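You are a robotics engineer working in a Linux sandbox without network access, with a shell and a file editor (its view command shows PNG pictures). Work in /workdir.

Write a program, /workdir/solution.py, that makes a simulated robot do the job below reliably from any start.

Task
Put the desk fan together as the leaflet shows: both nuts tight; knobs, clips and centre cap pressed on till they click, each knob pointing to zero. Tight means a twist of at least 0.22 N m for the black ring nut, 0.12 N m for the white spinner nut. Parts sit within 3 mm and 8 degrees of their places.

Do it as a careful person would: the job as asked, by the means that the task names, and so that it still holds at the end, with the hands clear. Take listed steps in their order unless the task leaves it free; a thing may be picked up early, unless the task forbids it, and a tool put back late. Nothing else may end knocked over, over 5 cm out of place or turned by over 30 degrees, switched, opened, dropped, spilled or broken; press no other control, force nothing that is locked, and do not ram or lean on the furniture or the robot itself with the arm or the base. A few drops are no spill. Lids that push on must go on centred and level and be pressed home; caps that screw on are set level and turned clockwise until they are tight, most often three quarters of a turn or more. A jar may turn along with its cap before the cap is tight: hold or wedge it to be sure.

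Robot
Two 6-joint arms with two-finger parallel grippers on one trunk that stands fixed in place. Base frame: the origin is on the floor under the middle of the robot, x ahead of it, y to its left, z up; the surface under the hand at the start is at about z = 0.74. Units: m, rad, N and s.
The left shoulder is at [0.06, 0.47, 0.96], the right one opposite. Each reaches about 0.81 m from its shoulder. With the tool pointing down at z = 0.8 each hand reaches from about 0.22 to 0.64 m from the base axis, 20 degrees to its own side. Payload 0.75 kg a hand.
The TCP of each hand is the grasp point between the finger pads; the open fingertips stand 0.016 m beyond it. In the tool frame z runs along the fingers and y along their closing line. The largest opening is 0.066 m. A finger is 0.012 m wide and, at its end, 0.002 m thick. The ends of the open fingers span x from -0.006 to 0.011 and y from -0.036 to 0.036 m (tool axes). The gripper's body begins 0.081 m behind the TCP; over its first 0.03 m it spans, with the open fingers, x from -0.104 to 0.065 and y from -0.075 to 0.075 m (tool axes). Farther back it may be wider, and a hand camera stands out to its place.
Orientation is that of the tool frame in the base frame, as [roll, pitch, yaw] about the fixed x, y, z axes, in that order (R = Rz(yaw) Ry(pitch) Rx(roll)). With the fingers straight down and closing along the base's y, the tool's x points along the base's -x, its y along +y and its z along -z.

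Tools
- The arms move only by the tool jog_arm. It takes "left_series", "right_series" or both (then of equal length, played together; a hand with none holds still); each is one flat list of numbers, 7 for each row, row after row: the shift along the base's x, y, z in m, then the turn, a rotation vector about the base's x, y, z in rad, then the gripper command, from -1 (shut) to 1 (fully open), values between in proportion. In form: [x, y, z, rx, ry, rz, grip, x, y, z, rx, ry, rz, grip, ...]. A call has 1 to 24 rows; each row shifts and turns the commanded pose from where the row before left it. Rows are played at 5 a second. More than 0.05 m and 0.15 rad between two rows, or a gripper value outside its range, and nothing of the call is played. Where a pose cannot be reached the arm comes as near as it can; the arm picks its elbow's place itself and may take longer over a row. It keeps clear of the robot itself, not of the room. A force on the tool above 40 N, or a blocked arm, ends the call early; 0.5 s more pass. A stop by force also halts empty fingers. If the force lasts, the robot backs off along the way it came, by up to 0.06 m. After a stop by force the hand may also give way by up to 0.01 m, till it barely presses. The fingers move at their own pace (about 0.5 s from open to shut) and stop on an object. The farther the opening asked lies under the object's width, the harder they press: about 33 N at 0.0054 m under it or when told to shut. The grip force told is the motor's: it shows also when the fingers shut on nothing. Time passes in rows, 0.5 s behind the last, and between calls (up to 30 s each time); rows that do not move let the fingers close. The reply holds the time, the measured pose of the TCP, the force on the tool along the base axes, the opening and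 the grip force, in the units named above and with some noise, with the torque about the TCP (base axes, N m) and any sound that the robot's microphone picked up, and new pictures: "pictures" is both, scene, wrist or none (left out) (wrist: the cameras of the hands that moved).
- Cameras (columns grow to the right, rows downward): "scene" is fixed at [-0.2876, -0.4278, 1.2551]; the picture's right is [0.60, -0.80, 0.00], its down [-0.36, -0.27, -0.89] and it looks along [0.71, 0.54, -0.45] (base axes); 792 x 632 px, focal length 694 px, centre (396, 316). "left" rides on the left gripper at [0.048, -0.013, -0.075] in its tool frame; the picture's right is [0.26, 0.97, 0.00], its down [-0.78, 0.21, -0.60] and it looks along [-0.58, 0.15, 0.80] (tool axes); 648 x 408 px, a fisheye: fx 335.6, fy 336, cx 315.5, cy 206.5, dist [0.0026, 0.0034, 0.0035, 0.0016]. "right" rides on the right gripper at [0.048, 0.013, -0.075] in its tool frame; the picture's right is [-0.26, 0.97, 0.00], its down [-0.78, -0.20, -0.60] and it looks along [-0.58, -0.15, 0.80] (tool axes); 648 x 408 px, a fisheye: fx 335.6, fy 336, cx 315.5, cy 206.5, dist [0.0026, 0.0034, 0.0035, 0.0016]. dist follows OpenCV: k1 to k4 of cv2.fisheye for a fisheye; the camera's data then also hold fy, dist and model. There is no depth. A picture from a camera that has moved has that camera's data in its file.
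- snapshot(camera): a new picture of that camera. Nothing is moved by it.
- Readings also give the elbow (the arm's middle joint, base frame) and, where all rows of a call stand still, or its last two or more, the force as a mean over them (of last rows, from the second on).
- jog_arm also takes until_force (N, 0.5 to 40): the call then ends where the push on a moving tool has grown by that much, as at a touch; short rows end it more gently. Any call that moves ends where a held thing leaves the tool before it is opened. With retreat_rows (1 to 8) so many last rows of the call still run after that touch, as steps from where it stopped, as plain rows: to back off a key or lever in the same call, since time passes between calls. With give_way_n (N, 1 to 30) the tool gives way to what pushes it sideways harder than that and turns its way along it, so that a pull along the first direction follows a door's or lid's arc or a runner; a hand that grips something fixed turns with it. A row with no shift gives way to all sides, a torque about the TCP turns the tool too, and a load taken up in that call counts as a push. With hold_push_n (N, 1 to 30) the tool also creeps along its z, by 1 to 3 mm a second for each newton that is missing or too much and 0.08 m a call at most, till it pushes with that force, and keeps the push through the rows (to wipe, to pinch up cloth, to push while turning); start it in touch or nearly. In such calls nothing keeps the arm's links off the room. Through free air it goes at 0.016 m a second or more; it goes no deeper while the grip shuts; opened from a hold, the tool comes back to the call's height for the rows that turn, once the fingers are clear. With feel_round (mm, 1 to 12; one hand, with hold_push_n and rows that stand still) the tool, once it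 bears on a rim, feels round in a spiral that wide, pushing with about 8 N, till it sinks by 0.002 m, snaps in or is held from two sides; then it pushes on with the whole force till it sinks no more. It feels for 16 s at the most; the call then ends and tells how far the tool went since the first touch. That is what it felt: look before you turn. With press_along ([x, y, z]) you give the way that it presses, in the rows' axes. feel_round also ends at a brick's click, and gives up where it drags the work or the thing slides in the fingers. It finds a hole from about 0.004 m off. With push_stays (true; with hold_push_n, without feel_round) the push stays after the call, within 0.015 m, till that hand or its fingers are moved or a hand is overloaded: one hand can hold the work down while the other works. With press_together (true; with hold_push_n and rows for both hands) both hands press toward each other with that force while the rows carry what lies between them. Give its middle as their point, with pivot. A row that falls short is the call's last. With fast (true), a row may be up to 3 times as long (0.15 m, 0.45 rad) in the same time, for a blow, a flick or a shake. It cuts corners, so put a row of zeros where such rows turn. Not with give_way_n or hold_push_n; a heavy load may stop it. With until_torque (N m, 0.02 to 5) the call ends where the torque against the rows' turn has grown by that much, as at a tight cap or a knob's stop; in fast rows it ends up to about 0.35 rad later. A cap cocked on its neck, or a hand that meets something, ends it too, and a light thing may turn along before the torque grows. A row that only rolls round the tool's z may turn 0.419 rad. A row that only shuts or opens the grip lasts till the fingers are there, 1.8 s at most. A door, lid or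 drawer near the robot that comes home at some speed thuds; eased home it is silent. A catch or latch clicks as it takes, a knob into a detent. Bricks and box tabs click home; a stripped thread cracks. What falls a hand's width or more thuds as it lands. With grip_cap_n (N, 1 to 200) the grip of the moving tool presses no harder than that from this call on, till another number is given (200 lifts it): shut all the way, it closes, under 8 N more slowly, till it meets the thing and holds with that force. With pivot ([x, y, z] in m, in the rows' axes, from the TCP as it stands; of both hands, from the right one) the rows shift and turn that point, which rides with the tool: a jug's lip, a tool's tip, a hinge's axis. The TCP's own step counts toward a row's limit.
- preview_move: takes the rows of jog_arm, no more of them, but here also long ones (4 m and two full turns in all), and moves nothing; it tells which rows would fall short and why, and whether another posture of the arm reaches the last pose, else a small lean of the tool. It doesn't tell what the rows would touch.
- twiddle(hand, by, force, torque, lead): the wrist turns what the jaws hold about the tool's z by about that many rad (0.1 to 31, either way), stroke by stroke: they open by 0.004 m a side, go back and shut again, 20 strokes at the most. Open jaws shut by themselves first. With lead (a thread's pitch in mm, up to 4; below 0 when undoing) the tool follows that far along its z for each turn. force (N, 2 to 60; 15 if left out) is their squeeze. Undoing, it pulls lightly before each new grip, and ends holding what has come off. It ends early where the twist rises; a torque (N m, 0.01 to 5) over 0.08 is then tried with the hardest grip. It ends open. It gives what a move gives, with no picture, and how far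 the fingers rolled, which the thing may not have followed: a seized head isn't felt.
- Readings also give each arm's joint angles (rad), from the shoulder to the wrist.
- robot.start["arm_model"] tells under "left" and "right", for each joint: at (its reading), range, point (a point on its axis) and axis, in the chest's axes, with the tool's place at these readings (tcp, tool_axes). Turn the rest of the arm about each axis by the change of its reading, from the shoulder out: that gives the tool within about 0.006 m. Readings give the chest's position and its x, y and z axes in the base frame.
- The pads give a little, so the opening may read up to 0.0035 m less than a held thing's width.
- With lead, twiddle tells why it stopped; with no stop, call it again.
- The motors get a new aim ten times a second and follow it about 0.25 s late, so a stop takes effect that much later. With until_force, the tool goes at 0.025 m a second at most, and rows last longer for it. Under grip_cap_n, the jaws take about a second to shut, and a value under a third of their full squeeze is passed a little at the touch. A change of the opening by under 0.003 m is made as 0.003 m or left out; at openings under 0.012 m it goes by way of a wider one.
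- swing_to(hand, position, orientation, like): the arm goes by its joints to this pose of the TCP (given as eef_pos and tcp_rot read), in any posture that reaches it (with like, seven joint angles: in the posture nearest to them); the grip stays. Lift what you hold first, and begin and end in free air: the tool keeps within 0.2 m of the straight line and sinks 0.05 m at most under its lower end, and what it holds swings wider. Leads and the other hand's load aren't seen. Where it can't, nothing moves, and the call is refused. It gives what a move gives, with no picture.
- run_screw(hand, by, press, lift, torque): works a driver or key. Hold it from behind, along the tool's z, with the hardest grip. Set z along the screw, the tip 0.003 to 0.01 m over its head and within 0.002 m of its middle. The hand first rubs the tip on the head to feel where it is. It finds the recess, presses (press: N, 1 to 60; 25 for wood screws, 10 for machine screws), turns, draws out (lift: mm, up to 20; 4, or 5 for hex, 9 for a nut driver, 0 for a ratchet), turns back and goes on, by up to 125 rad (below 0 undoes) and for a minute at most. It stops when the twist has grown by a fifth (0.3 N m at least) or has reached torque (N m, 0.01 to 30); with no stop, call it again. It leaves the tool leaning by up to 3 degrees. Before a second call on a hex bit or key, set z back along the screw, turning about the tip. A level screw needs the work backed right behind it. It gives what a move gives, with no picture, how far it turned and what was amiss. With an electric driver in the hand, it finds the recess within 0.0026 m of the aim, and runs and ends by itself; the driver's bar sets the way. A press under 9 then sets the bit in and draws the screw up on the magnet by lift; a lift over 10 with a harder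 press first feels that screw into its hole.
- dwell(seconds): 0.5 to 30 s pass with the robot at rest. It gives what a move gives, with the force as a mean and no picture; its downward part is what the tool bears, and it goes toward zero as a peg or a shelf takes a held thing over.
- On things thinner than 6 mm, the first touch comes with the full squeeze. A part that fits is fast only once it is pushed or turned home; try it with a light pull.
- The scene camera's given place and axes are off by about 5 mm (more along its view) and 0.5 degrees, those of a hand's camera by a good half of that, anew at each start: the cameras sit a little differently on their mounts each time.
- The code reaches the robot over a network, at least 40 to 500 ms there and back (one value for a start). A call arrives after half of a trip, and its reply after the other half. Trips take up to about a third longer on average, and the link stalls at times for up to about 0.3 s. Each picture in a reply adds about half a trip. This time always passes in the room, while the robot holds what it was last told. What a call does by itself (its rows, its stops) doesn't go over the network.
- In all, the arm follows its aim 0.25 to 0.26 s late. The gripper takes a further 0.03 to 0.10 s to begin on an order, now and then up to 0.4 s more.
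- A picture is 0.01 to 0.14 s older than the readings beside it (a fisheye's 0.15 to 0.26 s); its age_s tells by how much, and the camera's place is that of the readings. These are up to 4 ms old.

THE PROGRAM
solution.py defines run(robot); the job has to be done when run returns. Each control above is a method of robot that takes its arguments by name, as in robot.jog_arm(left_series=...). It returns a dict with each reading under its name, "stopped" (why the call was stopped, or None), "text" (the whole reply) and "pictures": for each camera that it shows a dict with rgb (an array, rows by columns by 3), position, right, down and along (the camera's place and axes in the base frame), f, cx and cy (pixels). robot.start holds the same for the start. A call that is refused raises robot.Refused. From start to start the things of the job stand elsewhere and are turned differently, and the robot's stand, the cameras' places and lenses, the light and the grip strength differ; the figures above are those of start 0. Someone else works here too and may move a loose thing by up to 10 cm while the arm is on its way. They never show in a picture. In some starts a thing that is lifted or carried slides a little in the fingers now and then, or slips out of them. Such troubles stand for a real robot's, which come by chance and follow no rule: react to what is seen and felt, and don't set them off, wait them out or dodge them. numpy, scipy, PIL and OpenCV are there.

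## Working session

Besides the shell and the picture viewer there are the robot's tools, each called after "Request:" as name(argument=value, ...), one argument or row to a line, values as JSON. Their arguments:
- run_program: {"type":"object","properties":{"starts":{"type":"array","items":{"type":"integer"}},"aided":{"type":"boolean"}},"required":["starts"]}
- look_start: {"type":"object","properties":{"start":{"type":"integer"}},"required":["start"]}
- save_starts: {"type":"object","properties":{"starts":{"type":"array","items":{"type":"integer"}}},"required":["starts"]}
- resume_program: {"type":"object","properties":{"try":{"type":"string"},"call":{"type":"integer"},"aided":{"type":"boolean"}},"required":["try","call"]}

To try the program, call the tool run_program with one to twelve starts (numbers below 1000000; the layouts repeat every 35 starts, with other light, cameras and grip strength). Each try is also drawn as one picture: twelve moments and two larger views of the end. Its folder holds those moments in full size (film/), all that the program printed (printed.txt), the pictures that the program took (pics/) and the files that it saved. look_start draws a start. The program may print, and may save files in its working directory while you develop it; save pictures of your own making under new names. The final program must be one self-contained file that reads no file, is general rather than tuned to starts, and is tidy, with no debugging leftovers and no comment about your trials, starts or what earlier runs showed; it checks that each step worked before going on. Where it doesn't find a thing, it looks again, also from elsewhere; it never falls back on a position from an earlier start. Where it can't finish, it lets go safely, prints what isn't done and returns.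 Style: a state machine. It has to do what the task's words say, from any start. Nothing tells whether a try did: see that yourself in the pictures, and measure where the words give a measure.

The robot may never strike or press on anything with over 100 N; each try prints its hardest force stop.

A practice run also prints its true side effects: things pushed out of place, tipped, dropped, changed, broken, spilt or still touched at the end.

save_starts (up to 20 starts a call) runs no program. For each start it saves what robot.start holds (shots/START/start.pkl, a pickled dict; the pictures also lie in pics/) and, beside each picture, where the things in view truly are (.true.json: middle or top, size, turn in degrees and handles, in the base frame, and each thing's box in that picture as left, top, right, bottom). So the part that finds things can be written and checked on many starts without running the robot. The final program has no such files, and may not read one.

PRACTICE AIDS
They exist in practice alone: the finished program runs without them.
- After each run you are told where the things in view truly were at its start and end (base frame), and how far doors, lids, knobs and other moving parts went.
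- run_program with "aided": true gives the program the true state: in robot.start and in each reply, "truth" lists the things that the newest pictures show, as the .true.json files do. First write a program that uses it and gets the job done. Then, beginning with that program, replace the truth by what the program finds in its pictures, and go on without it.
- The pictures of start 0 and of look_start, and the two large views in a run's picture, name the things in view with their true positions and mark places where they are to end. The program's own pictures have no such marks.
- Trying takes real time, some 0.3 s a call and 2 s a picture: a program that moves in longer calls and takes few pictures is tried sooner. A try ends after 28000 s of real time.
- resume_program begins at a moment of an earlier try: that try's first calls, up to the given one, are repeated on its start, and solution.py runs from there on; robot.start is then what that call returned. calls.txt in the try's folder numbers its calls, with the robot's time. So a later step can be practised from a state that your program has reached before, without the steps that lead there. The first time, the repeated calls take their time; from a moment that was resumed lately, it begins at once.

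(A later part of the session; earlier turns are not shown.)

```bash
cd /workdir; wc -l src/*; cat src/f_arm.py
```

```text
      0 src/__pycache__
    101 src/a_geometry.py
    191 src/b_shapes.py
    182 src/c_view.py
     58 src/d_fingers.py
    148 src/e_parts.py
    291 src/f_arm.py
    310 src/g_finding.py
    504 src/h_room.py
      7 src/header.txt
    222 src/i_skills.py
    377 src/j_job.py
   2391 total
from e_parts import *  # BUILD-DROP

# ----------------------------------------------------------------------------------------------
# One arm: its linkage, what its readings miss, and moves that allow for the joints' friction.
# Joints: waist, shoulder, elbow, forearm roll, wrist pitch, wrist twist.
# ----------------------------------------------------------------------------------------------

UPPER_ARM, ELBOW_STEP, FOREARM, HAND_LENGTH = 0.3, 0.05955, 0.3, 0.2
ELBOW_REACH, ELBOW_LEAD = math.hypot(UPPER_ARM, ELBOW_STEP), math.atan2(ELBOW_STEP, UPPER_ARM)
JOINT_RANGE = np.array([(-2.6, -1.2, ELBOW_LEAD + 0.29, -2.0, 0.22, -2.95), (2.6, 1.2, 2.75, 2.0, 2.1, 2.95)])
DOWN = np.diag([-1.0, 1.0, -1.0])
WRIST_DROOP = 0.007
USUAL_ERRORS = np.r_[np.zeros(8), 4 * MM]
JOINT_STIFFNESS = np.array([57.0, 240.0, 220.0, 30.0, 37.0, 10.0])
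SHOULDER, TWIST = np.eye(6)[[1, 5]]
WRIST_SHAKE = np.outer([0.014, -0.010, 0.006, -0.003, 0], [0, 0, 0, 1, 1, 1])


class Setback(Exception):
    """A step did not go as planned."""


class Lost(Setback):
    """What is known of the table no longer fits what is seen."""


def turns_about(axis, angles):
    first, second = (axis + 1) % 3, (axis + 2) % 3
    result = np.zeros(np.shape(angles) + (3, 3))
    result[..., axis, axis] = 1
    result[..., first, first] = result[..., second, second] = np.cos(angles)
    result[..., second, first], result[..., first, second] = np.sin(angles), -np.sin(angles)
    return result


def linkage(shoulder, joints):
    """The tool's poses and the elbow's places for joint angles."""
    q = np.moveaxis(np.asarray(joints, float), -1, 0)
    upper = turns_about(2, q[0]) @ turns_about(1, q[1])
    lower = upper @ turns_about(1, q[2])
    elbow = shoulder + upper @ np.array([ELBOW_STEP, 0, UPPER_ARM])
    tool = np.zeros(q[0].shape + (4, 4))
    tool[..., :3, :3] = lower @ turns_about(2, q[3]) @ turns_about(1, q[4]) @ turns_about(2, q[5])
    tool[..., :3, 3] = elbow + lower[..., 2] * FOREARM + tool[..., :3, 2] * HAND_LENGTH
    tool[..., 3, 3] = 1
    return tool, elbow


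def joint_angles(shoulder, tool):
    """The joint angles for the tool's poses; the elbow comes out straight beyond the reach."""
    x, y, z = np.moveaxis(tool[..., :3, 3] - tool[..., :3, 2] * HAND_LENGTH - shoulder, -1, 0)
    square = x ** 2 + y ** 2 + z ** 2
    bend = np.arccos(np.clip((square - ELBOW_REACH ** 2 - FOREARM ** 2) / (2 * ELBOW_REACH * FOREARM), -1, 1))
    waist = np.arctan2(y, x)
    slope = np.arctan2(np.hypot(x, y), z) - np.arctan2(FOREARM * np.sin(bend), ELBOW_REACH + FOREARM * np.cos(bend))
    wrist = np.swapaxes(turns_about(2, waist) @ turns_about(1, slope + bend), -1, -2) @ tool[..., :3, :3]
    return np.stack([waist, slope - ELBOW_LEAD, bend + ELBOW_LEAD, np.arctan2(wrist[..., 1, 2], wrist[..., 0, 2]),
                     np.arccos(np.clip(wrist[..., 2, 2], -1, 1)), np.arctan2(wrist[..., 2, 1], -wrist[..., 2, 0])], -1)


def wrist_droop(joints):
    """How far the hand's weight turns the wrist beyond its readings."""
    slope, roll, pitch = joints[..., 1] + joints[..., 2], joints[..., 3], joints[..., 4]
    droop = np.zeros(np.shape(joints))
    droop[..., 3] = -np.sin(slope) * np.sin(pitch) * np.sin(roll)
    droop[..., 4] = np.sin(slope) * np.cos(pitch) * np.cos(roll) + np.cos(slope) * np.sin(pitch)
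    return droop * WRIST_DROOP


def friction_lag(joints):
    """How far each joint's command stands from it after a move toward lesser and greater angles."""
    forearm = FOREARM * math.sin(joints[1] + joints[2])
    reach = ELBOW_REACH * math.sin(joints[1] + ELBOW_LEAD) + forearm
    sag = np.array([0, -39 * reach, -34 * forearm, 0, 0, 0])
    band = np.array([2, max(35 * reach - 2.5, 4), 7, 3, 3.2, 2.4])
    return (sag - band) * 1e-3, (sag + band) * 1e-3


def hand_turn(yaw, lean):
    """Fingers down, the camera looking toward the yaw, and the tips swung that way by the lean."""
    return turns_about(2, yaw) @ turns_about(1, -np.asarray(lean)) @ DOWN


def straight(first, last, count):
    step = difference(last, first)
    return np.array([nudged(first, step * (k + 1) / count) for k in range(count)])


class Link:
    """The robot, with its latest readings and a count of the clicks that it has heard."""

    def __init__(self, robot):
        self.robot, self.latest = robot, robot.start
        self.clicks = 0

    def call(self, control, **arguments):
        try:
            reply = getattr(self.robot, control)(**arguments)
        except self.robot.Refused as refusal:
            raise Setback(f"{control} was refused: {refusal}")
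        if "left_eef_pos" in reply:
            self.latest = reply
        self.clicks += sum(line.startswith("heard") and ("snap" in line or "click" in line) for line in reply["text"].splitlines())
        return reply


class Arm:
    def __init__(self, link, name):
        self.link, self.name = link, name
        self.side = 1 if name == "left" else -1
        start = link.robot.start
        self.shoulder = np.array(start["arm_model"][name]["point"][1]) + np.round(start["chest position"], 3)
        self.errors = USUAL_ERRORS
        self.mount = inverse(self.read_pose()) @ View(start["pictures"][name]).pose
        self.aim = joint_angles(self.shoulder, pose(self.reading("eef_pos") + 7 * MM * UP, DOWN))
        self.opening = FULL_GAP

    def reading(self, name):
        return np.array(self.link.latest[f"{self.name}_{name}"], float)

    def read_pose(self):
        return pose(self.reading("eef_pos"), Rotation.from_euler("xyz", self.reading("tcp_rot")).as_matrix())

    @property
    def joints(self):
        return joint_angles(self.shoulder, self.read_pose())

    @property
    def neutral(self):
        """The command with which the hand stays where it is and presses on nothing."""
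        return self.joints + np.mean(friction_lag(self.joints), 0)

    @property
    def gap(self):
        return float(self.reading("finger_gap"))

    @property
    def grip_command(self):
        return float(np.clip(2 * self.opening / FULL_GAP - 1, -1, 1))

    @property
    def tool(self):
        return self.tool_at(self.joints)

    def tool_at(self, joints, errors=None):
        """Where the tool truly is at these readings."""
        errors = self.errors if errors is None else errors
        return linkage(self.shoulder + errors[6:], joints + errors[:6] + wrist_droop(joints))[0]

    def joints_for(self, tool):
        joints = joint_angles(self.shoulder + self.errors[6:], tool)
        joints = joints - self.errors[:6] - wrist_droop(joints)
        joints[..., 5] = wrap(joints[..., 5])
        return joints

    def slack(self, joints):
        """How far the joints are from their nearest limit."""
        return np.minimum(joints - JOINT_RANGE[0], JOINT_RANGE[1] - joints).min(-1)

    def rows_to(self, aims, pace):
        """Rows that take the command through these joint angles, at most `pace` metres each."""
        rows, here = [], self.aim
        for aim in aims:
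            for count in range(1, 200):
                tools = linkage(self.shoulder, np.linspace(here, aim, count + 1))[0]
                steps = np.array([difference(b, a) for a, b in zip(tools, tools[1:])])
                if norm(steps[:, :3], axis=1).max() <= pace and norm(steps[:, 3:], axis=1).max() <= 0.145:
                    break
            rows += [[*map(float, step), self.grip_command] for step in steps]
            here = aim
        return rows

    def send(self, rows, aim, look=False, **options):
        """Play rows that take the command to the aim.  A stop that was not asked for is a setback."""
        batches = np.array_split(rows, math.ceil(len(rows) / 24))
        for number, batch in enumerate(batches, 1):
            pictures = {"pictures": "wrist"} if look and number == len(batches) else {}
            reply = self.link.call("jog_arm", **{f"{self.name}_series": np.ravel(batch).tolist()}, **pictures, **options)
            if reply["stopped"] or "out of reach" in reply["text"]:
                aim = None
            if reply["stopped"]:
                break
        self.aim = self.neutral if aim is None else aim
        if reply["stopped"] and not {"until_torque", "feel_round"} & set(options):
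            raise Lost(reply["stopped"])
        return reply

    def play(self, aims, pace=0.04, rest=0, **options):
        """Send the command through joint angles, then rest for so many rows.  The elbow is kept bent."""
        aims = np.array(aims)
        aims[:, 2] = np.maximum(aims[:, 2], JOINT_RANGE[0, 2] - 0.05)
        return self.send(self.rows_to(list(aims) + [aims[-1]] * rest, pace), aims[-1], **options)

    def lead(self, path):
        """Commands that bring the joints along a path although friction holds each one back, and
        the way that each joint goes last."""
        aims, here, ahead, ways = [], self.joints, self.aim - self.joints, np.zeros(6)
        for joints in path:
            moving = np.abs(joints - here) > 1.2e-3
            ways = np.where(moving, np.sign(joints - here), ways)
            if not aims:
                aims.append(here + np.choose(ways.astype(int) + 1, np.insert(friction_lag(here), 1, ahead, 0)))
            here = np.where(moving, joints, here)
            aims.append(here + np.choose(ways.astype(int) + 1, np.insert(friction_lag(here), 1, ahead, 0)))
        return aims, ways

    def follow(self, path, free=True, **options):
        """Go along a path of joint angles.  Where the hand comes to rest in free air, that tells
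        where its command truly stands."""
        aims, ways = self.lead(path)
        reply = self.play(aims, **options)
        if free and options.get("rest"):
            low, high = friction_lag(self.joints)
            ahead = self.aim - self.joints
            self.aim += 0.5 * (np.choose(ways.astype(int) + 1, [low, np.clip(ahead, low, high), high]) - ahead)
        return reply

    def line(self, first, last):
        """Joint angles along a straight move of the tool."""
        step = difference(last, first)
        count = math.ceil(max(norm(step[:3]) / 0.03, norm(step[3:]) / 0.13, 1))
        return list(self.joints_for(straight(first, last, count)))

    def move(self, target, **options):
        return self.follow(self.line(self.tool, target), **options)

    def rates(self, joints, held):
        """How a frame that rides with the tool moves with each joint."""
        here = self.tool_at(joints) @ held
        return np.array([difference(tool @ held, here) for tool in self.tool_at(joints + 1e-6 * np.eye(6))]).T / 1e-6

    def settle(self, target, held=np.eye(4), tolerance=0.5 * MM, height=1.2 * MM, lever=0.02):
        """Bring a frame that rides with the tool onto the target.  The wrist does the fine part, with
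        a dying shake that works off its friction and leaves that of the big joints undisturbed."""
        for attempt in range(9):
            miss = difference(target, self.tool @ held)
            far = norm(miss[:2]) > 3.5 * MM or abs(miss[2]) > height * (1 + attempt / 4) or norm(miss[3:]) > 1.5 * DEG
            if far and attempt < 6:
                self.move(target @ inverse(held), rest=1, pace=0.012)
            elif tolerance < math.hypot(*miss[:2], miss[5] * lever) < 10 * MM:
                step = np.linalg.solve(self.rates(self.joints, held)[[0, 1, 5], 3:], miss[[0, 1, 5]])
                self.play(self.neutral + np.r_[0, 0, 0, step] + WRIST_SHAKE, rest=1)
            else:
                break

    def drag(self, target):
        """Go on to the target against a load: the command moves by as much as the hand is short."""
        return self.play([self.aim + self.joints_for(target) - self.joints], pace=0.004, rest=1)

    def relax(self, **options):
        """Take the command back to where the hand is, so that it presses on nothing."""
        return self.play([self.neutral], pace=0.01, **options)

    def bear(self, held, force, rest=2):
        """Push straight down with the held frame, with this force beyond the shoulder's friction."""
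        joints = self.joints
        load = self.rates(joints, held)[2] * -force / JOINT_STIFFNESS
        return self.play([np.where(SHOULDER, joints + friction_lag(joints)[1], self.neutral) + load], pace=0.005, rest=rest)

    def feel(self, held, push=4, width=3):
        """Feel round for the hole.  The command creeps meanwhile; the load tells where to."""
        reply = self.play([self.aim], rest=1, hold_push_n=push, feel_round=width, press_along=[0, 0, -1])
        if not reply["stopped"]:
            load = self.rates(self.joints, held)[:3].T @ -self.reading("contact_force") / JOINT_STIFFNESS
            self.aim = self.neutral + load
        return reply

    def roll(self, angle, pace=0.4, rest=1, **options):
        """Turn the last joint alone, by at most `pace` radians a row."""
        count = math.ceil(abs(angle) / pace)
        step = linkage(self.shoulder, self.aim)[0][:3, 2] * angle / max(count, 1)
        rows = [[0, 0, 0, *step, self.grip_command]] * count + [[0] * 6 + [self.grip_command]] * rest
        return self.send(rows, self.aim + TWIST * angle, **options)

    def grip(self, opening, rest=2, **options):
        """Move the fingers.  Their jolt loosens the joints, so the command is put where the hand is."""
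        self.opening = opening
        return self.play([self.neutral], rest=rest, **options)

    def view(self, reply):
        view = View(reply["pictures"][self.name])
        view.arm, view.joints, view.gap = self, self.joints, self.gap
        return self.locate(view)

    def locate(self, view):
        view.pose = self.tool_at(view.joints) @ self.mount
        mask_fingers(view, self.mount, view.gap)
        return view

    def look(self):
        return self.view(self.link.call("snapshot", camera=self.name))wc: src/__pycache__: Is a directory
```

```bash
cd /workdir; cat src/i_skills.py
```

```text
from h_room import *  # BUILD-DROP

# ----------------------------------------------------------------------------------------------
# Looking and moving: what the steps of the job are made of.
# ----------------------------------------------------------------------------------------------

# Poses from which a hand surveys its half of the table: x, y, and yaw and lean in degrees.
SWEEP = ((0.27, 0.42, 0, 0), (0.39, 0.43, 0, 0), (0.51, 0.42, 0, 5), (0.49, 0.16, -15, 5), (0.38, 0.14, -15, 0), (0.27, 0.13, -15, 0))
# Ways in which a part may have slid or swung between the pads: shifts and turns in the tool's frame.
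SLIPS = np.array([(4, 0, 0, 0, 0, 0), (-4, 0, 0, 0, 0, 0), (0, 0, 4, 0, 0, 0), (0, 0, -3, 0, 0, 0),
                  (0, 0, 0, 0, 8, 0), (0, 0, 0, 0, -8, 0)]) * np.repeat([MM, DEG], 3)
RIM_SLIPS = np.r_[SLIPS, [(0, 0, 0, sag * DEG, 0, swing * DEG) for sag in (-10, -7, -4, 0, 4, 7, 10) for swing in (-4, 0, 4)]]
SHOWS, FEW_POINTS = 0.42, 30  # the least support for an outline, and the count of points that tells little
FAN_SHIFT, FAN_TWIST = np.array([3, 3, 2]) * MM, np.array([0.01, 0.01, 0.03])


def levelled(where):
    return level_at(*where[:2, 3], yaw_of(where))


class Worker:
    """The arms, what is known of the room, the plan in hand, and the pose of the part in the tool's
    frame while it is held.  It is lost while the room needs looking over."""

    def __init__(self, robot):
        self.link = Link(robot)
        self.arms = [Arm(self.link, name) for name in ("left", "right")]
        self.arm, self.gauge = self.arms[0], Gauge(self.arms)
        self.room = self.plan = self.held = None
        self.lost = True

    @property
    def kind(self):
        return self.plan.thing.kind

    @property
    def fan(self):
        return self.room.fan

    @property
    def grips(self):
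        """Whether the fingers are shut on something as wide as the part."""
        return self.arm.opening == 0 and -3.8 * MM < self.arm.gap - self.kind.width < 2.5 * MM

    def use(self, arm):
        """Let this arm work, once the other has withdrawn."""
        if arm is not self.arm:
            self.park()
            self.arm = arm

    def park(self):
        self.travel(pose((0.28, 0.42 * self.arm.side, 1.02), DOWN))

    def travel(self, target, **options):
        load = None if self.held is None else self.plan.thing
        path = self.room.route(self.arm, target, load, self.held, self.lost) if self.room else [self.arm.joints_for(target)]
        return self.arm.follow(path, **options)

    def look_from(self, target):
        return self.arm.view(self.travel(target, rest=2, look=True))

    def rise(self, height):
        """Go straight up, as far as the arm reaches, and look."""
        while height > 5 * MM and self.arm.joints_for(raised(self.arm.tool, height))[2] < JOINT_RANGE[0, 2]:
            height -= 3 * MM
        return self.arm.view(self.arm.move(raised(self.arm.tool, height), pace=0.02, rest=2, look=True))

    def open(self, opening):
        self.held = None
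        self.arm.grip(opening, grip_cap_n=200)

    def sweep(self, swing):
        """Pictures of the whole table, with the hands turned aside by the swing."""
        views = []
        for arm in self.arms:
            self.use(arm)
            arm.opening = FULL_GAP
            own = [self.look_from(pose((x, y * arm.side, 1.0), hand_turn((yaw + swing) * arm.side * DEG, lean * DEG)))
                   for x, y, yaw, lean in SWEEP]
            if not self.gauge.sightings:
                arm.mount = max((fit_mount(view, arm.mount, view.gap) for view in own[2:]), key=lambda found: found[1])[0]
            views += map(arm.locate, own)
        return views

    def circle(self, point, distance, count):
        """Pictures of the point from several sides, with both hands."""
        views = []
        for arm in sorted(self.arms, key=lambda arm: arm is not self.arm):
            tools = self.room.vantages(arm, point, distance)
            for tool in tools[::1 + (len(tools) - 1) // count] if tools else ():
                self.use(arm)
                views.append(self.look_from(tool))
        return views

    def calibrate(self, views):
        """Find the stand and the guards, and from them the arms' errors.  More pictures are added."""
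        marks = find_landmarks(views, Board(views))
        if not marks or marks[0].kind is not STAND:
            raise Lost("the stand is not in sight")
        self.gauge.add(marks, views, (20 if self.gauge.sure else 45) * MM)
        parts, things = (self.fan.parts, self.room.things) if self.room else ([], [])
        self.room = Room(self.arms, Board(views), Fan(marks[0].pose, parts), marks[1:] + things)
        closer = self.circle(apply(self.fan.pose, 60 * MM * UP), 0.27, len(VANTAGES))
        self.gauge.add(marks, closer, 20 * MM)
        if not self.gauge.sure:
            raise Lost("too few pictures show the stand")
        views[:] = [view.arm.locate(view) for view in views + closer]
        self.room = Room(self.arms, Board(views), Fan(marks[0].pose, parts), marks[1:])
        self.note("gauge", [sum(s[0] is a for s in self.gauge.sightings) for a in self.arms], *[a.errors[:6] / DEG for a in self.arms])  # DEBUG

    def find_fan(self, view, blockers=(), doubt=1.0):
        """Correct the fan's pose from this picture; in full doubt, allow that it has slid a little.
        Tells whether the picture bears the pose out, as far as it can show the fan."""
        fan = self.fan
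        fit = sight(view, fan.body, [fan.pose], doubt * FAN_SHIFT, doubt * FAN_TWIST, 0.0, blockers)
        if doubt == 1 and fit.count > FEW_POINTS:
            slid = sight(view, fan.body, [fan.pose], FAN_SHIFT, FAN_TWIST, 10 * MM, blockers)
            fit = slid if slid.support > fit.support + 0.04 and slid.merit > fit.merit else fit
        self.seen("fan", view, fan.body, fit, fan.pose, blockers)  # DEBUG
        if fit.support > SHOWS:
            fan.pose = fit.pose
        return fit.support > SHOWS or fit.count <= FEW_POINTS

    def need_fan(self, view, blockers=(), doubt=1.0):
        if not self.find_fan(view, blockers, doubt):
            raise Lost("the fan does not show where it should stand")

    def find_turn(self, view, where):
        """The fit of the fan at about this place.  Only the guards' tabs show its turn, so all turns are tried."""
        fit = sight(view, self.fan.body, [where @ round_about(yaw) for yaw in range(-44, 45, 4)], FAN_SHIFT, FAN_TWIST)
        self.seen("turn", view, self.fan.body, fit, self.fan.pose, ())  # DEBUG
        return fit

    def seek_fan(self, views):
        """Find the fan with a guard on it, although it may have been shoved by some way."""
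        steps = np.arange(-0.1, 0.11, 0.04)
        guesses = [pose((x, y, 0)) @ levelled(self.fan.pose) for x in steps for y in steps]
        for view in views:
            rough = sight(view, self.fan.body, guesses, (20 * MM, 20 * MM, 2 * MM), FAN_TWIST, 25 * MM, tries=12)
            fit = self.find_turn(view, rough.pose)
            if fit.support > 0.55 and fit.count > 100:
                self.fan.pose = fit.pose
                return
        raise Lost("the fan is not in sight")

    def recognise(self, view, reach):
        """Find the planned part again near its place, with the help of the last pictures of it, and move
        the grasp along with it.  Tells whether the plan still suits the way it lies."""
        thing, kind, blockers = self.plan.thing, self.kind, self.room.blockers(self.plan.thing)
        views = thing.views = thing.views[-2:] + [view]
        where = end_for_end(views, kind, examine(views, kind, thing.middle[:2], self.room.board, reach, blockers)[1].pose)
        fit = pin_down(view, kind, [where], (3 * MM, 3 * MM, 2 * MM), (1 * DEG, 1 * DEG, 5 * DEG), 5 * MM * kind.small, blockers)
        self.seen("loose", view, kind.body, fit, thing.pose, blockers)  # DEBUG
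        if fit.support < 0.45:
            self.rejected.append(thing)
            raise Lost(f"the {kind.name} is not where it was")
        before, old = thing.middle, thing.pose
        thing.pose = min((fit.pose @ round_about(yaw) for yaw in range(0, 360, kind.period or 2)),
                         key=lambda turned: norm(difference(turned, old)[3:]))
        step = difference(thing.pose, old)
        self.plan.grasp = pose(thing.middle, rot_z(step[5])) @ pose(-before) @ self.plan.grasp
        if kind is STAND:
            self.fan.pose = thing.pose
        return norm(step[:3]) < 12 * MM and norm(step[3:]) < 8 * DEG

    def find_held(self, view, shift, twist, blockers=()):
        """Correct the pose of the part in the hand from this picture, also if it has slid.  Tells whether it shows."""
        if not self.grips:
            raise Setback(f"the {self.kind.name} has slipped out")
        tool, body = self.arm.tool, self.kind.body
        guesses = [tool @ self.held @ round_about(yaw) for yaw in ((0, -3, 3, -6, 6) if self.kind in GUARDS + KNOBS else (0,))]
        fit = sight(view, body, guesses, shift, (twist, twist, 0.06 if self.kind in KNOBS else twist), 0.0, blockers)
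        if fit.support < 0.65:
            pads = placed(TIP_X, 0, TIP_Z - 4)
            slid = [tool @ nudged(pads, step) @ inverse(pads) @ self.held for step in (RIM_SLIPS if self.kind is WHITE_GUARD else SLIPS)]
            other = sight(view, body, slid, 2 * MM, 0.06, 0.0, blockers)
            fit = other if other.support > max(fit.support + 0.1, 0.55) else fit
        self.seen("held", view, body, fit, guesses[0], blockers)  # DEBUG
        if fit.support > 0.35:
            self.held = inverse(tool) @ fit.pose
        return fit.support > 0.35

    def need_held(self, view, shift, twist, blockers=()):
        if not self.find_held(view, shift, twist, blockers):
            raise Setback(f"the {self.kind.name} does not show between the fingers")

    def at_height(self, height):
        """The pose of the part over its seat with its underside so high above the stand's."""
        return self.fan.pose @ raised(self.plan.seat, height - self.plan.seat[2, 3])

    def height_of(self, where):
        return (inverse(self.fan.pose) @ where)[2, 3]

    def off_seat(self, where):
        """The step from the part's seat to this pose, in the stand's frame."""
        return difference(inverse(self.fan.pose) @ where, self.plan.seat)

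    def find_both(self, view, shaded=False):
        """Correct the poses of the held part and of the fan below it.  Down in its own shadow the part
        need not show.  The teal guard and the propeller hide too much of the fan to tell much about it."""
        (self.find_held if shaded else self.need_held)(view, 1.2 * MM, 0.02, [(NECK_AND_SHAFT, self.fan.pose)])
        hiding = [(self.kind.cover, self.arm.tool @ self.held)]
        if self.kind is TEAL_GUARD:
            self.find_fan(view, hiding, 0.1)
        elif self.kind is not PROPELLER or not self.find_fan(view, hiding, 0.2):
            self.need_fan(view, hiding)

    def find_on_fan(self, view, heights, shift, twist):
        """The fit of the part that has been let go over its seat, at about one of these heights."""
        self.find_fan(view, [(self.kind.cover, self.at_height(heights[0]))])
        blockers, guesses = [(self.fan.body, self.fan.pose)], list(map(self.at_height, heights))
        if self.kind is PROPELLER:
            guesses += spun(guesses[0], PROPELLER, 5)
        fit = sight(view, self.kind.body, guesses, shift, twist, 0.0, blockers)
        self.seen("on fan", view, self.kind.body, fit, self.at_height(SEATS[self.kind].end), blockers)  # DEBUG
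        return fit

    def lower(self, target):
        """Take the held part down to the target's place, and tell how far above it stays."""
        arm = self.arm
        arm.move(pose(target[:3, 3] - (arm.tool @ self.held)[:3, 3]) @ arm.tool, free=False, pace=0.004, rest=1)
        return self.height_of(arm.tool @ self.held) - self.height_of(target)
```

```bash
cd /workdir; cat src/j_job.py
```

```text
from i_skills import *  # BUILD-DROP

# ----------------------------------------------------------------------------------------------
# The job as a state machine.  Each state does one step, checks it, and returns the next state.
# ----------------------------------------------------------------------------------------------

CLICKING, HIDING = (*KNOBS, CLIP, CAP), (*GUARDS, PROPELLER, CAP)
LIGHT_GRIP = {RING_NUT: 8, SPINNER_NUT: 6}
TIGHT = {RING_NUT: 0.34, SPINNER_NUT: 0.22}  # N m as read, which takes in the wrist's own friction
AIMS = np.array([(0, 0, 0)] * 3 + [(1.1, 0, 0), (-1.1, 0, 0), (0, 0, 0), (0, 0.9, 0), (0, -0.9, 0), (0, 0, 0)]) * MM
SCREWING_TIPS = 5 * MM  # how high the fingertips stand above a nut's underside
MOST_SETBACKS, MOST_PLANS, MOST_STROKES = 8, 24, 24


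class Job(Worker):
    def __init__(self, robot):
        super().__init__(robot)
        self.offered = self.fast = False
        self.unsure = None  # the plan of a part that may be on the fan
        self.advance()

    def run(self, state):
        while state:
            self.enter(state)  # DEBUG
            try:
                state = state()
            except Setback as setback:
                print(f"Setback in step '{state.__name__}': {setback}")
                self.setbacks += 1
                self.shunned += [self.plan] if self.plan else []
                self.lost |= isinstance(setback, Lost) or self.setbacks % 3 == 0
                state = None if state == self.give_up else self.recover if self.setbacks <= MOST_SETBACKS else self.give_up
        missing = ORDER[len(self.fan.parts):] if self.room else ORDER
        print("Not done: " + ", ".join(kind.name for kind in missing) if missing else "The fan is put together.")

    def advance(self):
        """Start the counts of attempts afresh, since the job has got on."""
        self.setbacks = self.plans = 0
        self.rejected, self.shunned = [], []

    def begin(self):
        """Take both arms out of each other's way."""
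        self.use(self.arms[1])
        return self.survey

    def survey(self):
        """Look the table over, and find the fan and the parts that are still loose."""
        last_seen = self.plan.thing.middle if self.plan and self.setbacks > 1 else None
        views = self.sweep((0, 25, -25)[self.setbacks % 3])
        if self.room and self.fan.has(WHITE_GUARD):
            closer = self.circle(apply(self.fan.pose, 60 * MM * UP), 0.27, 4)
            self.seek_fan(closer[::-1])
            views, things = views + closer, []
        else:
            self.calibrate(views)
            things = self.room.things
        if last_seen is not None:
            views += self.circle(np.r_[last_seen[:2], BOARD_Z], 0.22, 3)
        wanted = [kind for kind in ORDER[len(self.fan.parts):] if all(thing.kind is not kind for thing in things)]
        doubted = [thing for thing in self.rejected if sum(thing.covers(other.middle) for other in self.rejected) > 1]
        found = find_things(views, wanted, self.room.board, things + self.fan.pieces + doubted)
        self.room = Room(self.arms, self.room.board, self.fan, things + found)
        self.surveyed()  # DEBUG
        if self.unsure and sum(thing.kind is self.fan.due for thing in things + found) < ORDER[len(self.fan.parts):].count(self.fan.due):
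            return self.revisit
        if len(found) < len(wanted) and self.setbacks < 2:
            raise Lost("not all parts are in sight")
        self.lost = False
        return self.choose

    def revisit(self):
        """A part that was let go on the fan and is not on the table may be in its place after all."""
        plan = self.plan = self.unsure
        self.use(plan.arm)
        self.arm.opening, self.offered, self.lost = self.kind.release, True, False
        self.room.things.append(plan.thing)
        self.travel(raised(self.fan.pose @ plan.seat @ inverse(plan.goal) @ plan.end, 15 * MM))
        return self.inspect

    def choose(self):
        """Decide what to move next, with which arm and where to."""
        if len(self.fan.parts) == len(ORDER):
            return self.finish
        self.plans += 1
        if self.plans > MOST_PLANS:
            return self.give_up
        self.fan.pose, self.offered, self.fast = levelled(self.fan.pose), False, False
        self.room.shunned = self.shunned
        plan, self.room.near = self.room.next_plan(), None
        if plan is None:
            raise Lost(f"there is no way to get the {self.fan.due.name} to its place")
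        self.use(plan.arm)
        self.plan, self.arm.opening = plan, plan.thing.kind.opening
        self.planned()  # DEBUG
        return self.rehearse if plan.mounts and self.kind in HIDING else self.approach

    def rehearse(self):
        """The part will hide the fan, so look at the fan first from where the hand will be."""
        seat = SEATS[self.kind]
        view = self.look_from(raised(self.plan.end, seat.mouth - seat.end + 6 * MM))
        self.need_fan(view)
        if self.kind is TEAL_GUARD:
            self.fan.pose = self.find_turn(view, self.fan.pose).pose
        return self.approach

    def approach(self):
        """Look at the part from some way off and from just above it."""
        plan, arm, hover = self.plan, self.arm, self.kind.hover
        posture = arm.joints_for(raised(plan.grasp, hover))
        vantages = sorted(self.room.vantages(arm, plan.thing.middle, 0.2), key=lambda tool: norm(arm.joints_for(tool) - posture))
        if not vantages or self.recognise(self.look_from(vantages[0]), 20 * MM):
            if self.recognise(self.look_from(raised(plan.grasp, hover)), 8 * MM if vantages else 20 * MM):
                return self.take
        self.room.near = plan
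        return self.choose

    def take(self):
        """Close the fingers on the part, lift it, and see how it sits in the hand."""
        arm, grasp, kind = self.arm, self.plan.grasp, self.kind
        arm.settle(raised(grasp, (20 if kind is STAND else 12) * MM), height=3 * MM)
        arm.move(grasp, rest=1, pace=0.012)
        arm.settle(grasp, tolerance=1 * MM)
        if norm(difference(arm.tool, grasp)[:3]) > 6 * MM:
            raise Setback(f"the hand does not get down to the {kind.name}")
        held, self.plan.thing.views = inverse(arm.tool) @ self.plan.thing.pose, []
        arm.grip(0, rest=3, grip_cap_n=200)
        self.note("shut", held[:3, 3] / MM)  # DEBUG
        if not self.grips:
            raise Setback(f"the fingers have missed the {kind.name}")
        if kind is STAND:
            return self.shove
        self.held, self.unsure = as_held(kind, held), None if kind is self.fan.due else self.unsure
        self.need_held(self.rise(30 * MM), 2 * MM, 0.03)
        return self.carry

    def shove(self):
        """Slide or turn the stand on the board, taking some of its weight."""
        arm, stand = self.arm, self.plan.thing
        held = inverse(levelled(stand.pose)) @ arm.tool
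        for where in self.plan.goal:
            arm.move(raised(where @ held, 4 * MM), free=False, pace=0.005, rest=1)
            self.fan.pose = stand.pose = levelled(arm.tool @ inverse(held))
        for _ in range(3):
            arm.drag(self.plan.goal[-1] @ inverse(stand.pose) @ arm.tool)
            self.fan.pose = stand.pose = levelled(arm.tool @ inverse(held))
        arm.relax()
        self.open(STAND.opening)
        self.recognise(self.rise(STAND.hover), 20 * MM)
        if self.room.stand_legs():
            return self.choose
        self.advance()
        return self.survey

    def carry(self):
        """Settle where the part can go, the way it sits in the hand."""
        thing, room = self.plan.thing, self.room
        thing.pose = self.arm.tool @ self.held
        if self.plan.mounts:
            plan = None if self.lost else room.mounting(thing, self.arm, self.plan.seat) or room.mounting(thing, self.arm)
            plan = plan or room.ferrying(thing, holder=self.arm)
            if plan is None:
                self.plan.seat, self.plan.end = None, self.plan.grasp
            else:
                plan.grasp, self.plan = self.plan.grasp, plan
        return self.offer if self.plan.mounts else self.put_down

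    def put_down(self):
        """Set the part on the board, and see how it has come to lie."""
        arm, thing, end, board = self.arm, self.plan.thing, self.plan.end, self.room.board
        self.travel(raised(end, 30 * MM), rest=1)
        skin = apply(end @ self.held, self.kind.skin)
        clear = min((skin[:, 2] - board.ground(skin)).min(), tip_heights(end, [self.kind.width], board)[0])
        arm.settle(raised(end, 5 * MM - clear), tolerance=2 * MM, height=2 * MM)
        arm.move(raised(arm.tool, -8 * MM), free=False, pace=0.004, rest=1)
        arm.relax()
        thing.pose = arm.tool @ self.held
        self.open(self.kind.release)
        self.unsure = None if self.kind is self.fan.due else self.unsure
        self.recognise(self.rise(self.kind.hover), 20 * MM)
        return self.survey if self.lost else self.choose

    def offer(self):
        """Bring the part over its seat, and down to the mouth of the fit."""
        seat = SEATS[self.kind]
        self.clicks, self.strokes, self.snug = self.link.clicks, 0, 0
        self.find_both(self.look_from(self.at_height(seat.top + 12 * MM) @ inverse(self.held)))
        self.offered, self.unsure = True, self.plan
        if seat.top > seat.mouth:
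            self.arm.settle(self.at_height(seat.top + 6 * MM), self.held, 1 * MM, 3 * MM)
        return self.insert

    def insert(self):
        """Line the part up by sight and try it in its fit; if it stays on the mouth, try again."""
        arm, seat = self.arm, SEATS[self.kind]
        depth, lever = min(5 * MM, seat.mouth - seat.rest), 0.12 if self.kind in GUARDS else 0.02
        for attempt, aside in enumerate(AIMS):
            arm.settle(self.at_height(seat.mouth + 7 * MM), self.held, 1.5 * MM, 2.5 * MM, lever)
            self.find_both(arm.look())
            shift = pose(rot_z(heading(arm.tool[:3, 0])) @ aside)
            arm.settle(shift @ self.at_height(seat.mouth + 5.5 * MM), self.held, 0.6 * MM, 2.5 * MM, lever)
            self.note("aimed", difference(arm.tool @ self.held, self.at_height(seat.mouth)) / MM, look=True)  # DEBUG
            short = self.lower(shift @ self.at_height(seat.mouth - depth - 1 * MM))
            self.note("probed", round(short / MM, 1), look=True)  # DEBUG
            if short > depth / 2 + 1 * MM and attempt % 3 == 2 and self.kind in KNOBS:
                arm.feel(self.held)
                self.note("felt", look=True)  # DEBUG
            self.find_both(arm.look(), shaded=True)
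            miss = self.off_seat(arm.tool @ self.held)
            if norm(miss[:2]) < 3 * MM and miss[2] < seat.mouth - seat.end - depth / 2:
                return self.seat
            self.find_both(arm.view(arm.move(raised(arm.tool, 12 * MM), free=False, pace=0.005, rest=2, look=True)))
        raise Setback(f"the {self.kind.name} does not go on")

    def seat(self):
        """Let the part down as far as it goes by itself."""
        seat = SEATS[self.kind]
        for _ in range(3):
            if self.height_of(self.arm.tool @ self.held) < seat.rest + 1 * MM:
                break
            self.lower(self.at_height(seat.rest - 1.5 * MM))
        self.note("seated", round((self.height_of(self.arm.tool @ self.held) - seat.rest) / MM, 1), look=True)  # DEBUG
        if self.kind not in CLICKING + NUTS:
            return self.let_go
        if self.height_of(self.arm.tool @ self.held) > seat.rest + 2.2 * MM:
            raise Setback(f"the {self.kind.name} does not go down")
        return self.press if self.kind in CLICKING else self.catch_thread

    def push(self, frame, forces):
        """Push down ever harder until there is a click."""
        for force in forces:
            if self.link.clicks == self.clicks:
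                self.arm.bear(frame, force)
                self.note("bear", force)  # DEBUG
        self.fast = self.link.clicks > self.clicks

    def press(self):
        """Press the held part on."""
        self.push(self.held, (4, 8, 12, 16, 20))
        return self.let_go

    def tap(self):
        """Press the part on with the shut fingertips, which can push harder than the grip holds."""
        arm = self.arm
        tip = placed(TIP_X + np.clip(-60 * arm.tool[2, 0], -4.8, 4.8), 0, TIP_Z)
        top = pose(apply(self.plan.thing.pose, UP * self.kind.height), arm.tool[:3, :3])
        arm.grip(0)
        arm.settle(raised(top, 4 * MM), tip, 0.7 * MM, 1.5 * MM)
        arm.move(raised(arm.tool, -6 * MM), free=False, pace=0.004, rest=1)
        self.push(tip, (8, 14, 20, 25, 30))
        arm.relax()
        arm.move(raised(arm.tool, 10 * MM), pace=0.01)
        if not self.fast:
            raise Setback(f"the {self.kind.name} does not click")
        return self.let_go

    def catch_thread(self):
        """Give the nut its first turn."""
        arm = self.arm
        arm.grip(0, grip_cap_n=8)
        arm.bear(self.held, 2)
        arm.roll(LAST_TWIST - arm.joints[5], until_torque=0.08)
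        self.height = SEATS[self.kind].rest
        self.note("first stroke", look=True)  # DEBUG
        return self.regrip

    def regrip(self):
        """Let go of the nut, turn the wrist back, and centre the fingers on the nut again."""
        arm, seat = self.arm, SEATS[self.kind]
        self.strokes += 1
        if self.strokes > MOST_STROKES:
            raise Setback(f"the {self.kind.name} does not get tight")
        arm.relax()
        self.open(self.kind.release + 2 * MM)
        view = arm.view(arm.roll(FIRST_TWIST - arm.joints[5], rest=2, look=True))
        fit = self.find_on_fan(view, [self.height], (0.4 * MM, 0.4 * MM, 1 * MM), 0.003)
        if fit.support < SHOWS:
            return self.inspect
        self.height = np.clip(self.height_of(fit.pose), seat.end, seat.mouth)
        axis, tool = self.fan.pose[:3, 2], arm.tool[:3, :3]
        grasp = pose(self.at_height(self.height + SCREWING_TIPS + TIP_Z * MM)[:3, 3], turn_between(tool[:, 2], -axis) @ tool)
        if norm(difference(grasp, arm.tool)[:2]) > 4 * MM:
            arm.move(raised(arm.tool, max(0.0, grasp[2, 3] + 14 * MM - arm.tool[2, 3])))
            arm.settle(raised(grasp, 14 * MM), tolerance=1 * MM, height=3 * MM)
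        arm.settle(grasp, tolerance=0.6 * MM)
        return self.screw

    def screw(self):
        """Turn the nut by one stroke of the wrist: with a light grip that lets it run true until its
        thread has caught, and from then on slowly and with the stand held down."""
        arm = self.arm
        caught = self.snug or self.height < SEATS[self.kind].rest - 0.7 * MM
        arm.grip(0, grip_cap_n=200 if caught else LIGHT_GRIP[self.kind])
        tips = self.height_of(arm.tool @ placed(0, 0, TIP_Z)) - self.height
        self.note("closed", round(tips / MM, 1))  # DEBUG
        if not self.grips or tips < 2 * MM:
            return self.regrip
        if self.snug:
            return self.tighten
        arm.bear(np.eye(4), 6 if caught else 1.5, rest=0)
        stopped = arm.roll(LAST_TWIST - arm.joints[5], 0.1 if caught else 0.4, until_torque=0.08)["stopped"]
        self.note("stroke", self.strokes, round(self.height / MM, 1), round(arm.joints[5], 2))  # DEBUG
        return self.tighten if stopped and "torque" in stopped else self.regrip

    def tighten(self):
        """Grip hard, hold the stand down, and turn by small steps until the twist is enough.  The nut
        counts as tight once it takes that twist again at once, after a fresh grip."""
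        arm, goal, twist = self.arm, TIGHT[self.kind], 0.0
        arm.grip(0, grip_cap_n=200)
        arm.bear(np.eye(4), 9, rest=1)
        start = arm.joints[5]
        while twist < goal and arm.aim[5] < min(start + 0.8, JOINT_RANGE[1, 5]):
            arm.roll(np.clip((goal + 0.08 - twist) / 7, 0.015, 0.04))
            twist = -arm.reading("torque") @ arm.read_pose()[:3, 2]
            self.note("twist", round(twist, 3), round(arm.joints[5], 3))  # DEBUG
        self.snug = 0 if twist < goal else self.snug + 1 if arm.joints[5] < start + 0.5 else 1
        self.fast = self.snug >= (2 if self.height < SEATS[self.kind].end + 1.7 * MM else 4)
        return self.let_go if self.fast else self.regrip

    def let_go(self):
        self.arm.relax()
        self.open(self.kind.release)
        return self.inspect

    def inspect(self):
        """See that the part sits in its place."""
        kind, seat, thing = self.kind, SEATS[self.kind], self.plan.thing
        fit = self.find_on_fan(self.rise(30 * MM), [seat.end, seat.rest, seat.mouth], (1 * MM, 1 * MM, 2 * MM), 0.04)
        thing.pose, self.height = fit.pose, self.height_of(fit.pose)
        miss = self.off_seat(fit.pose)
        upright = fit.support > SHOWS and norm(miss[:2]) < 2.5 * MM and norm(miss[3:5]) < 6 * DEG
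        down = upright and miss[2] < 2.5 * MM
        if self.fast and kind in CLICKING or down and (self.fast or kind not in CLICKING + NUTS):
            self.room.things.remove(thing)
            self.fan.parts.append(Thing(kind, self.plan.seat))
            self.plan, self.unsure, self.offered = None, None, False
            self.advance()
            return self.choose
        if upright and self.height < (seat.mouth + seat.rest) / 2 + 1 * MM:
            if kind in CLICKING:
                return self.tap
            if kind in NUTS:
                return self.regrip
        raise Lost(f"the {kind.name} is not in its place")

    def recover(self):
        """Get the hand clear; then go on with what it holds, or else look afresh."""
        arm = self.arm
        arm.relax()
        if self.held is not None and self.grips:
            arm.grip(0, grip_cap_n=200)
            above = SEATS[self.kind].top + 12 * MM - self.height_of(arm.tool @ self.held) if self.offered else 0
            self.lost |= not self.find_held(self.rise(max(above, 15 * MM)), 2 * MM, 0.03)
            self.offered = False
            return self.carry
        self.open(min(max(arm.opening, arm.gap + 10 * MM), FULL_GAP))
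        if self.offered and not self.lost:
            return self.inspect
        if arm.tool[2, 3] < 0.96:
            self.rise(30 * MM)
        return self.survey if self.lost else self.choose

    def give_up(self):
        """Set down what is held and withdraw."""
        if self.held is not None and self.grips and not self.offered:
            self.plan.end = self.plan.grasp
            self.put_down()
        self.arm.relax()
        self.open(min(max(self.arm.opening, self.arm.gap + 10 * MM), FULL_GAP))
        return self.finish()

    def finish(self):
        self.park()


def run(robot):
    job = Job(robot)
    job.run(job.begin)
```

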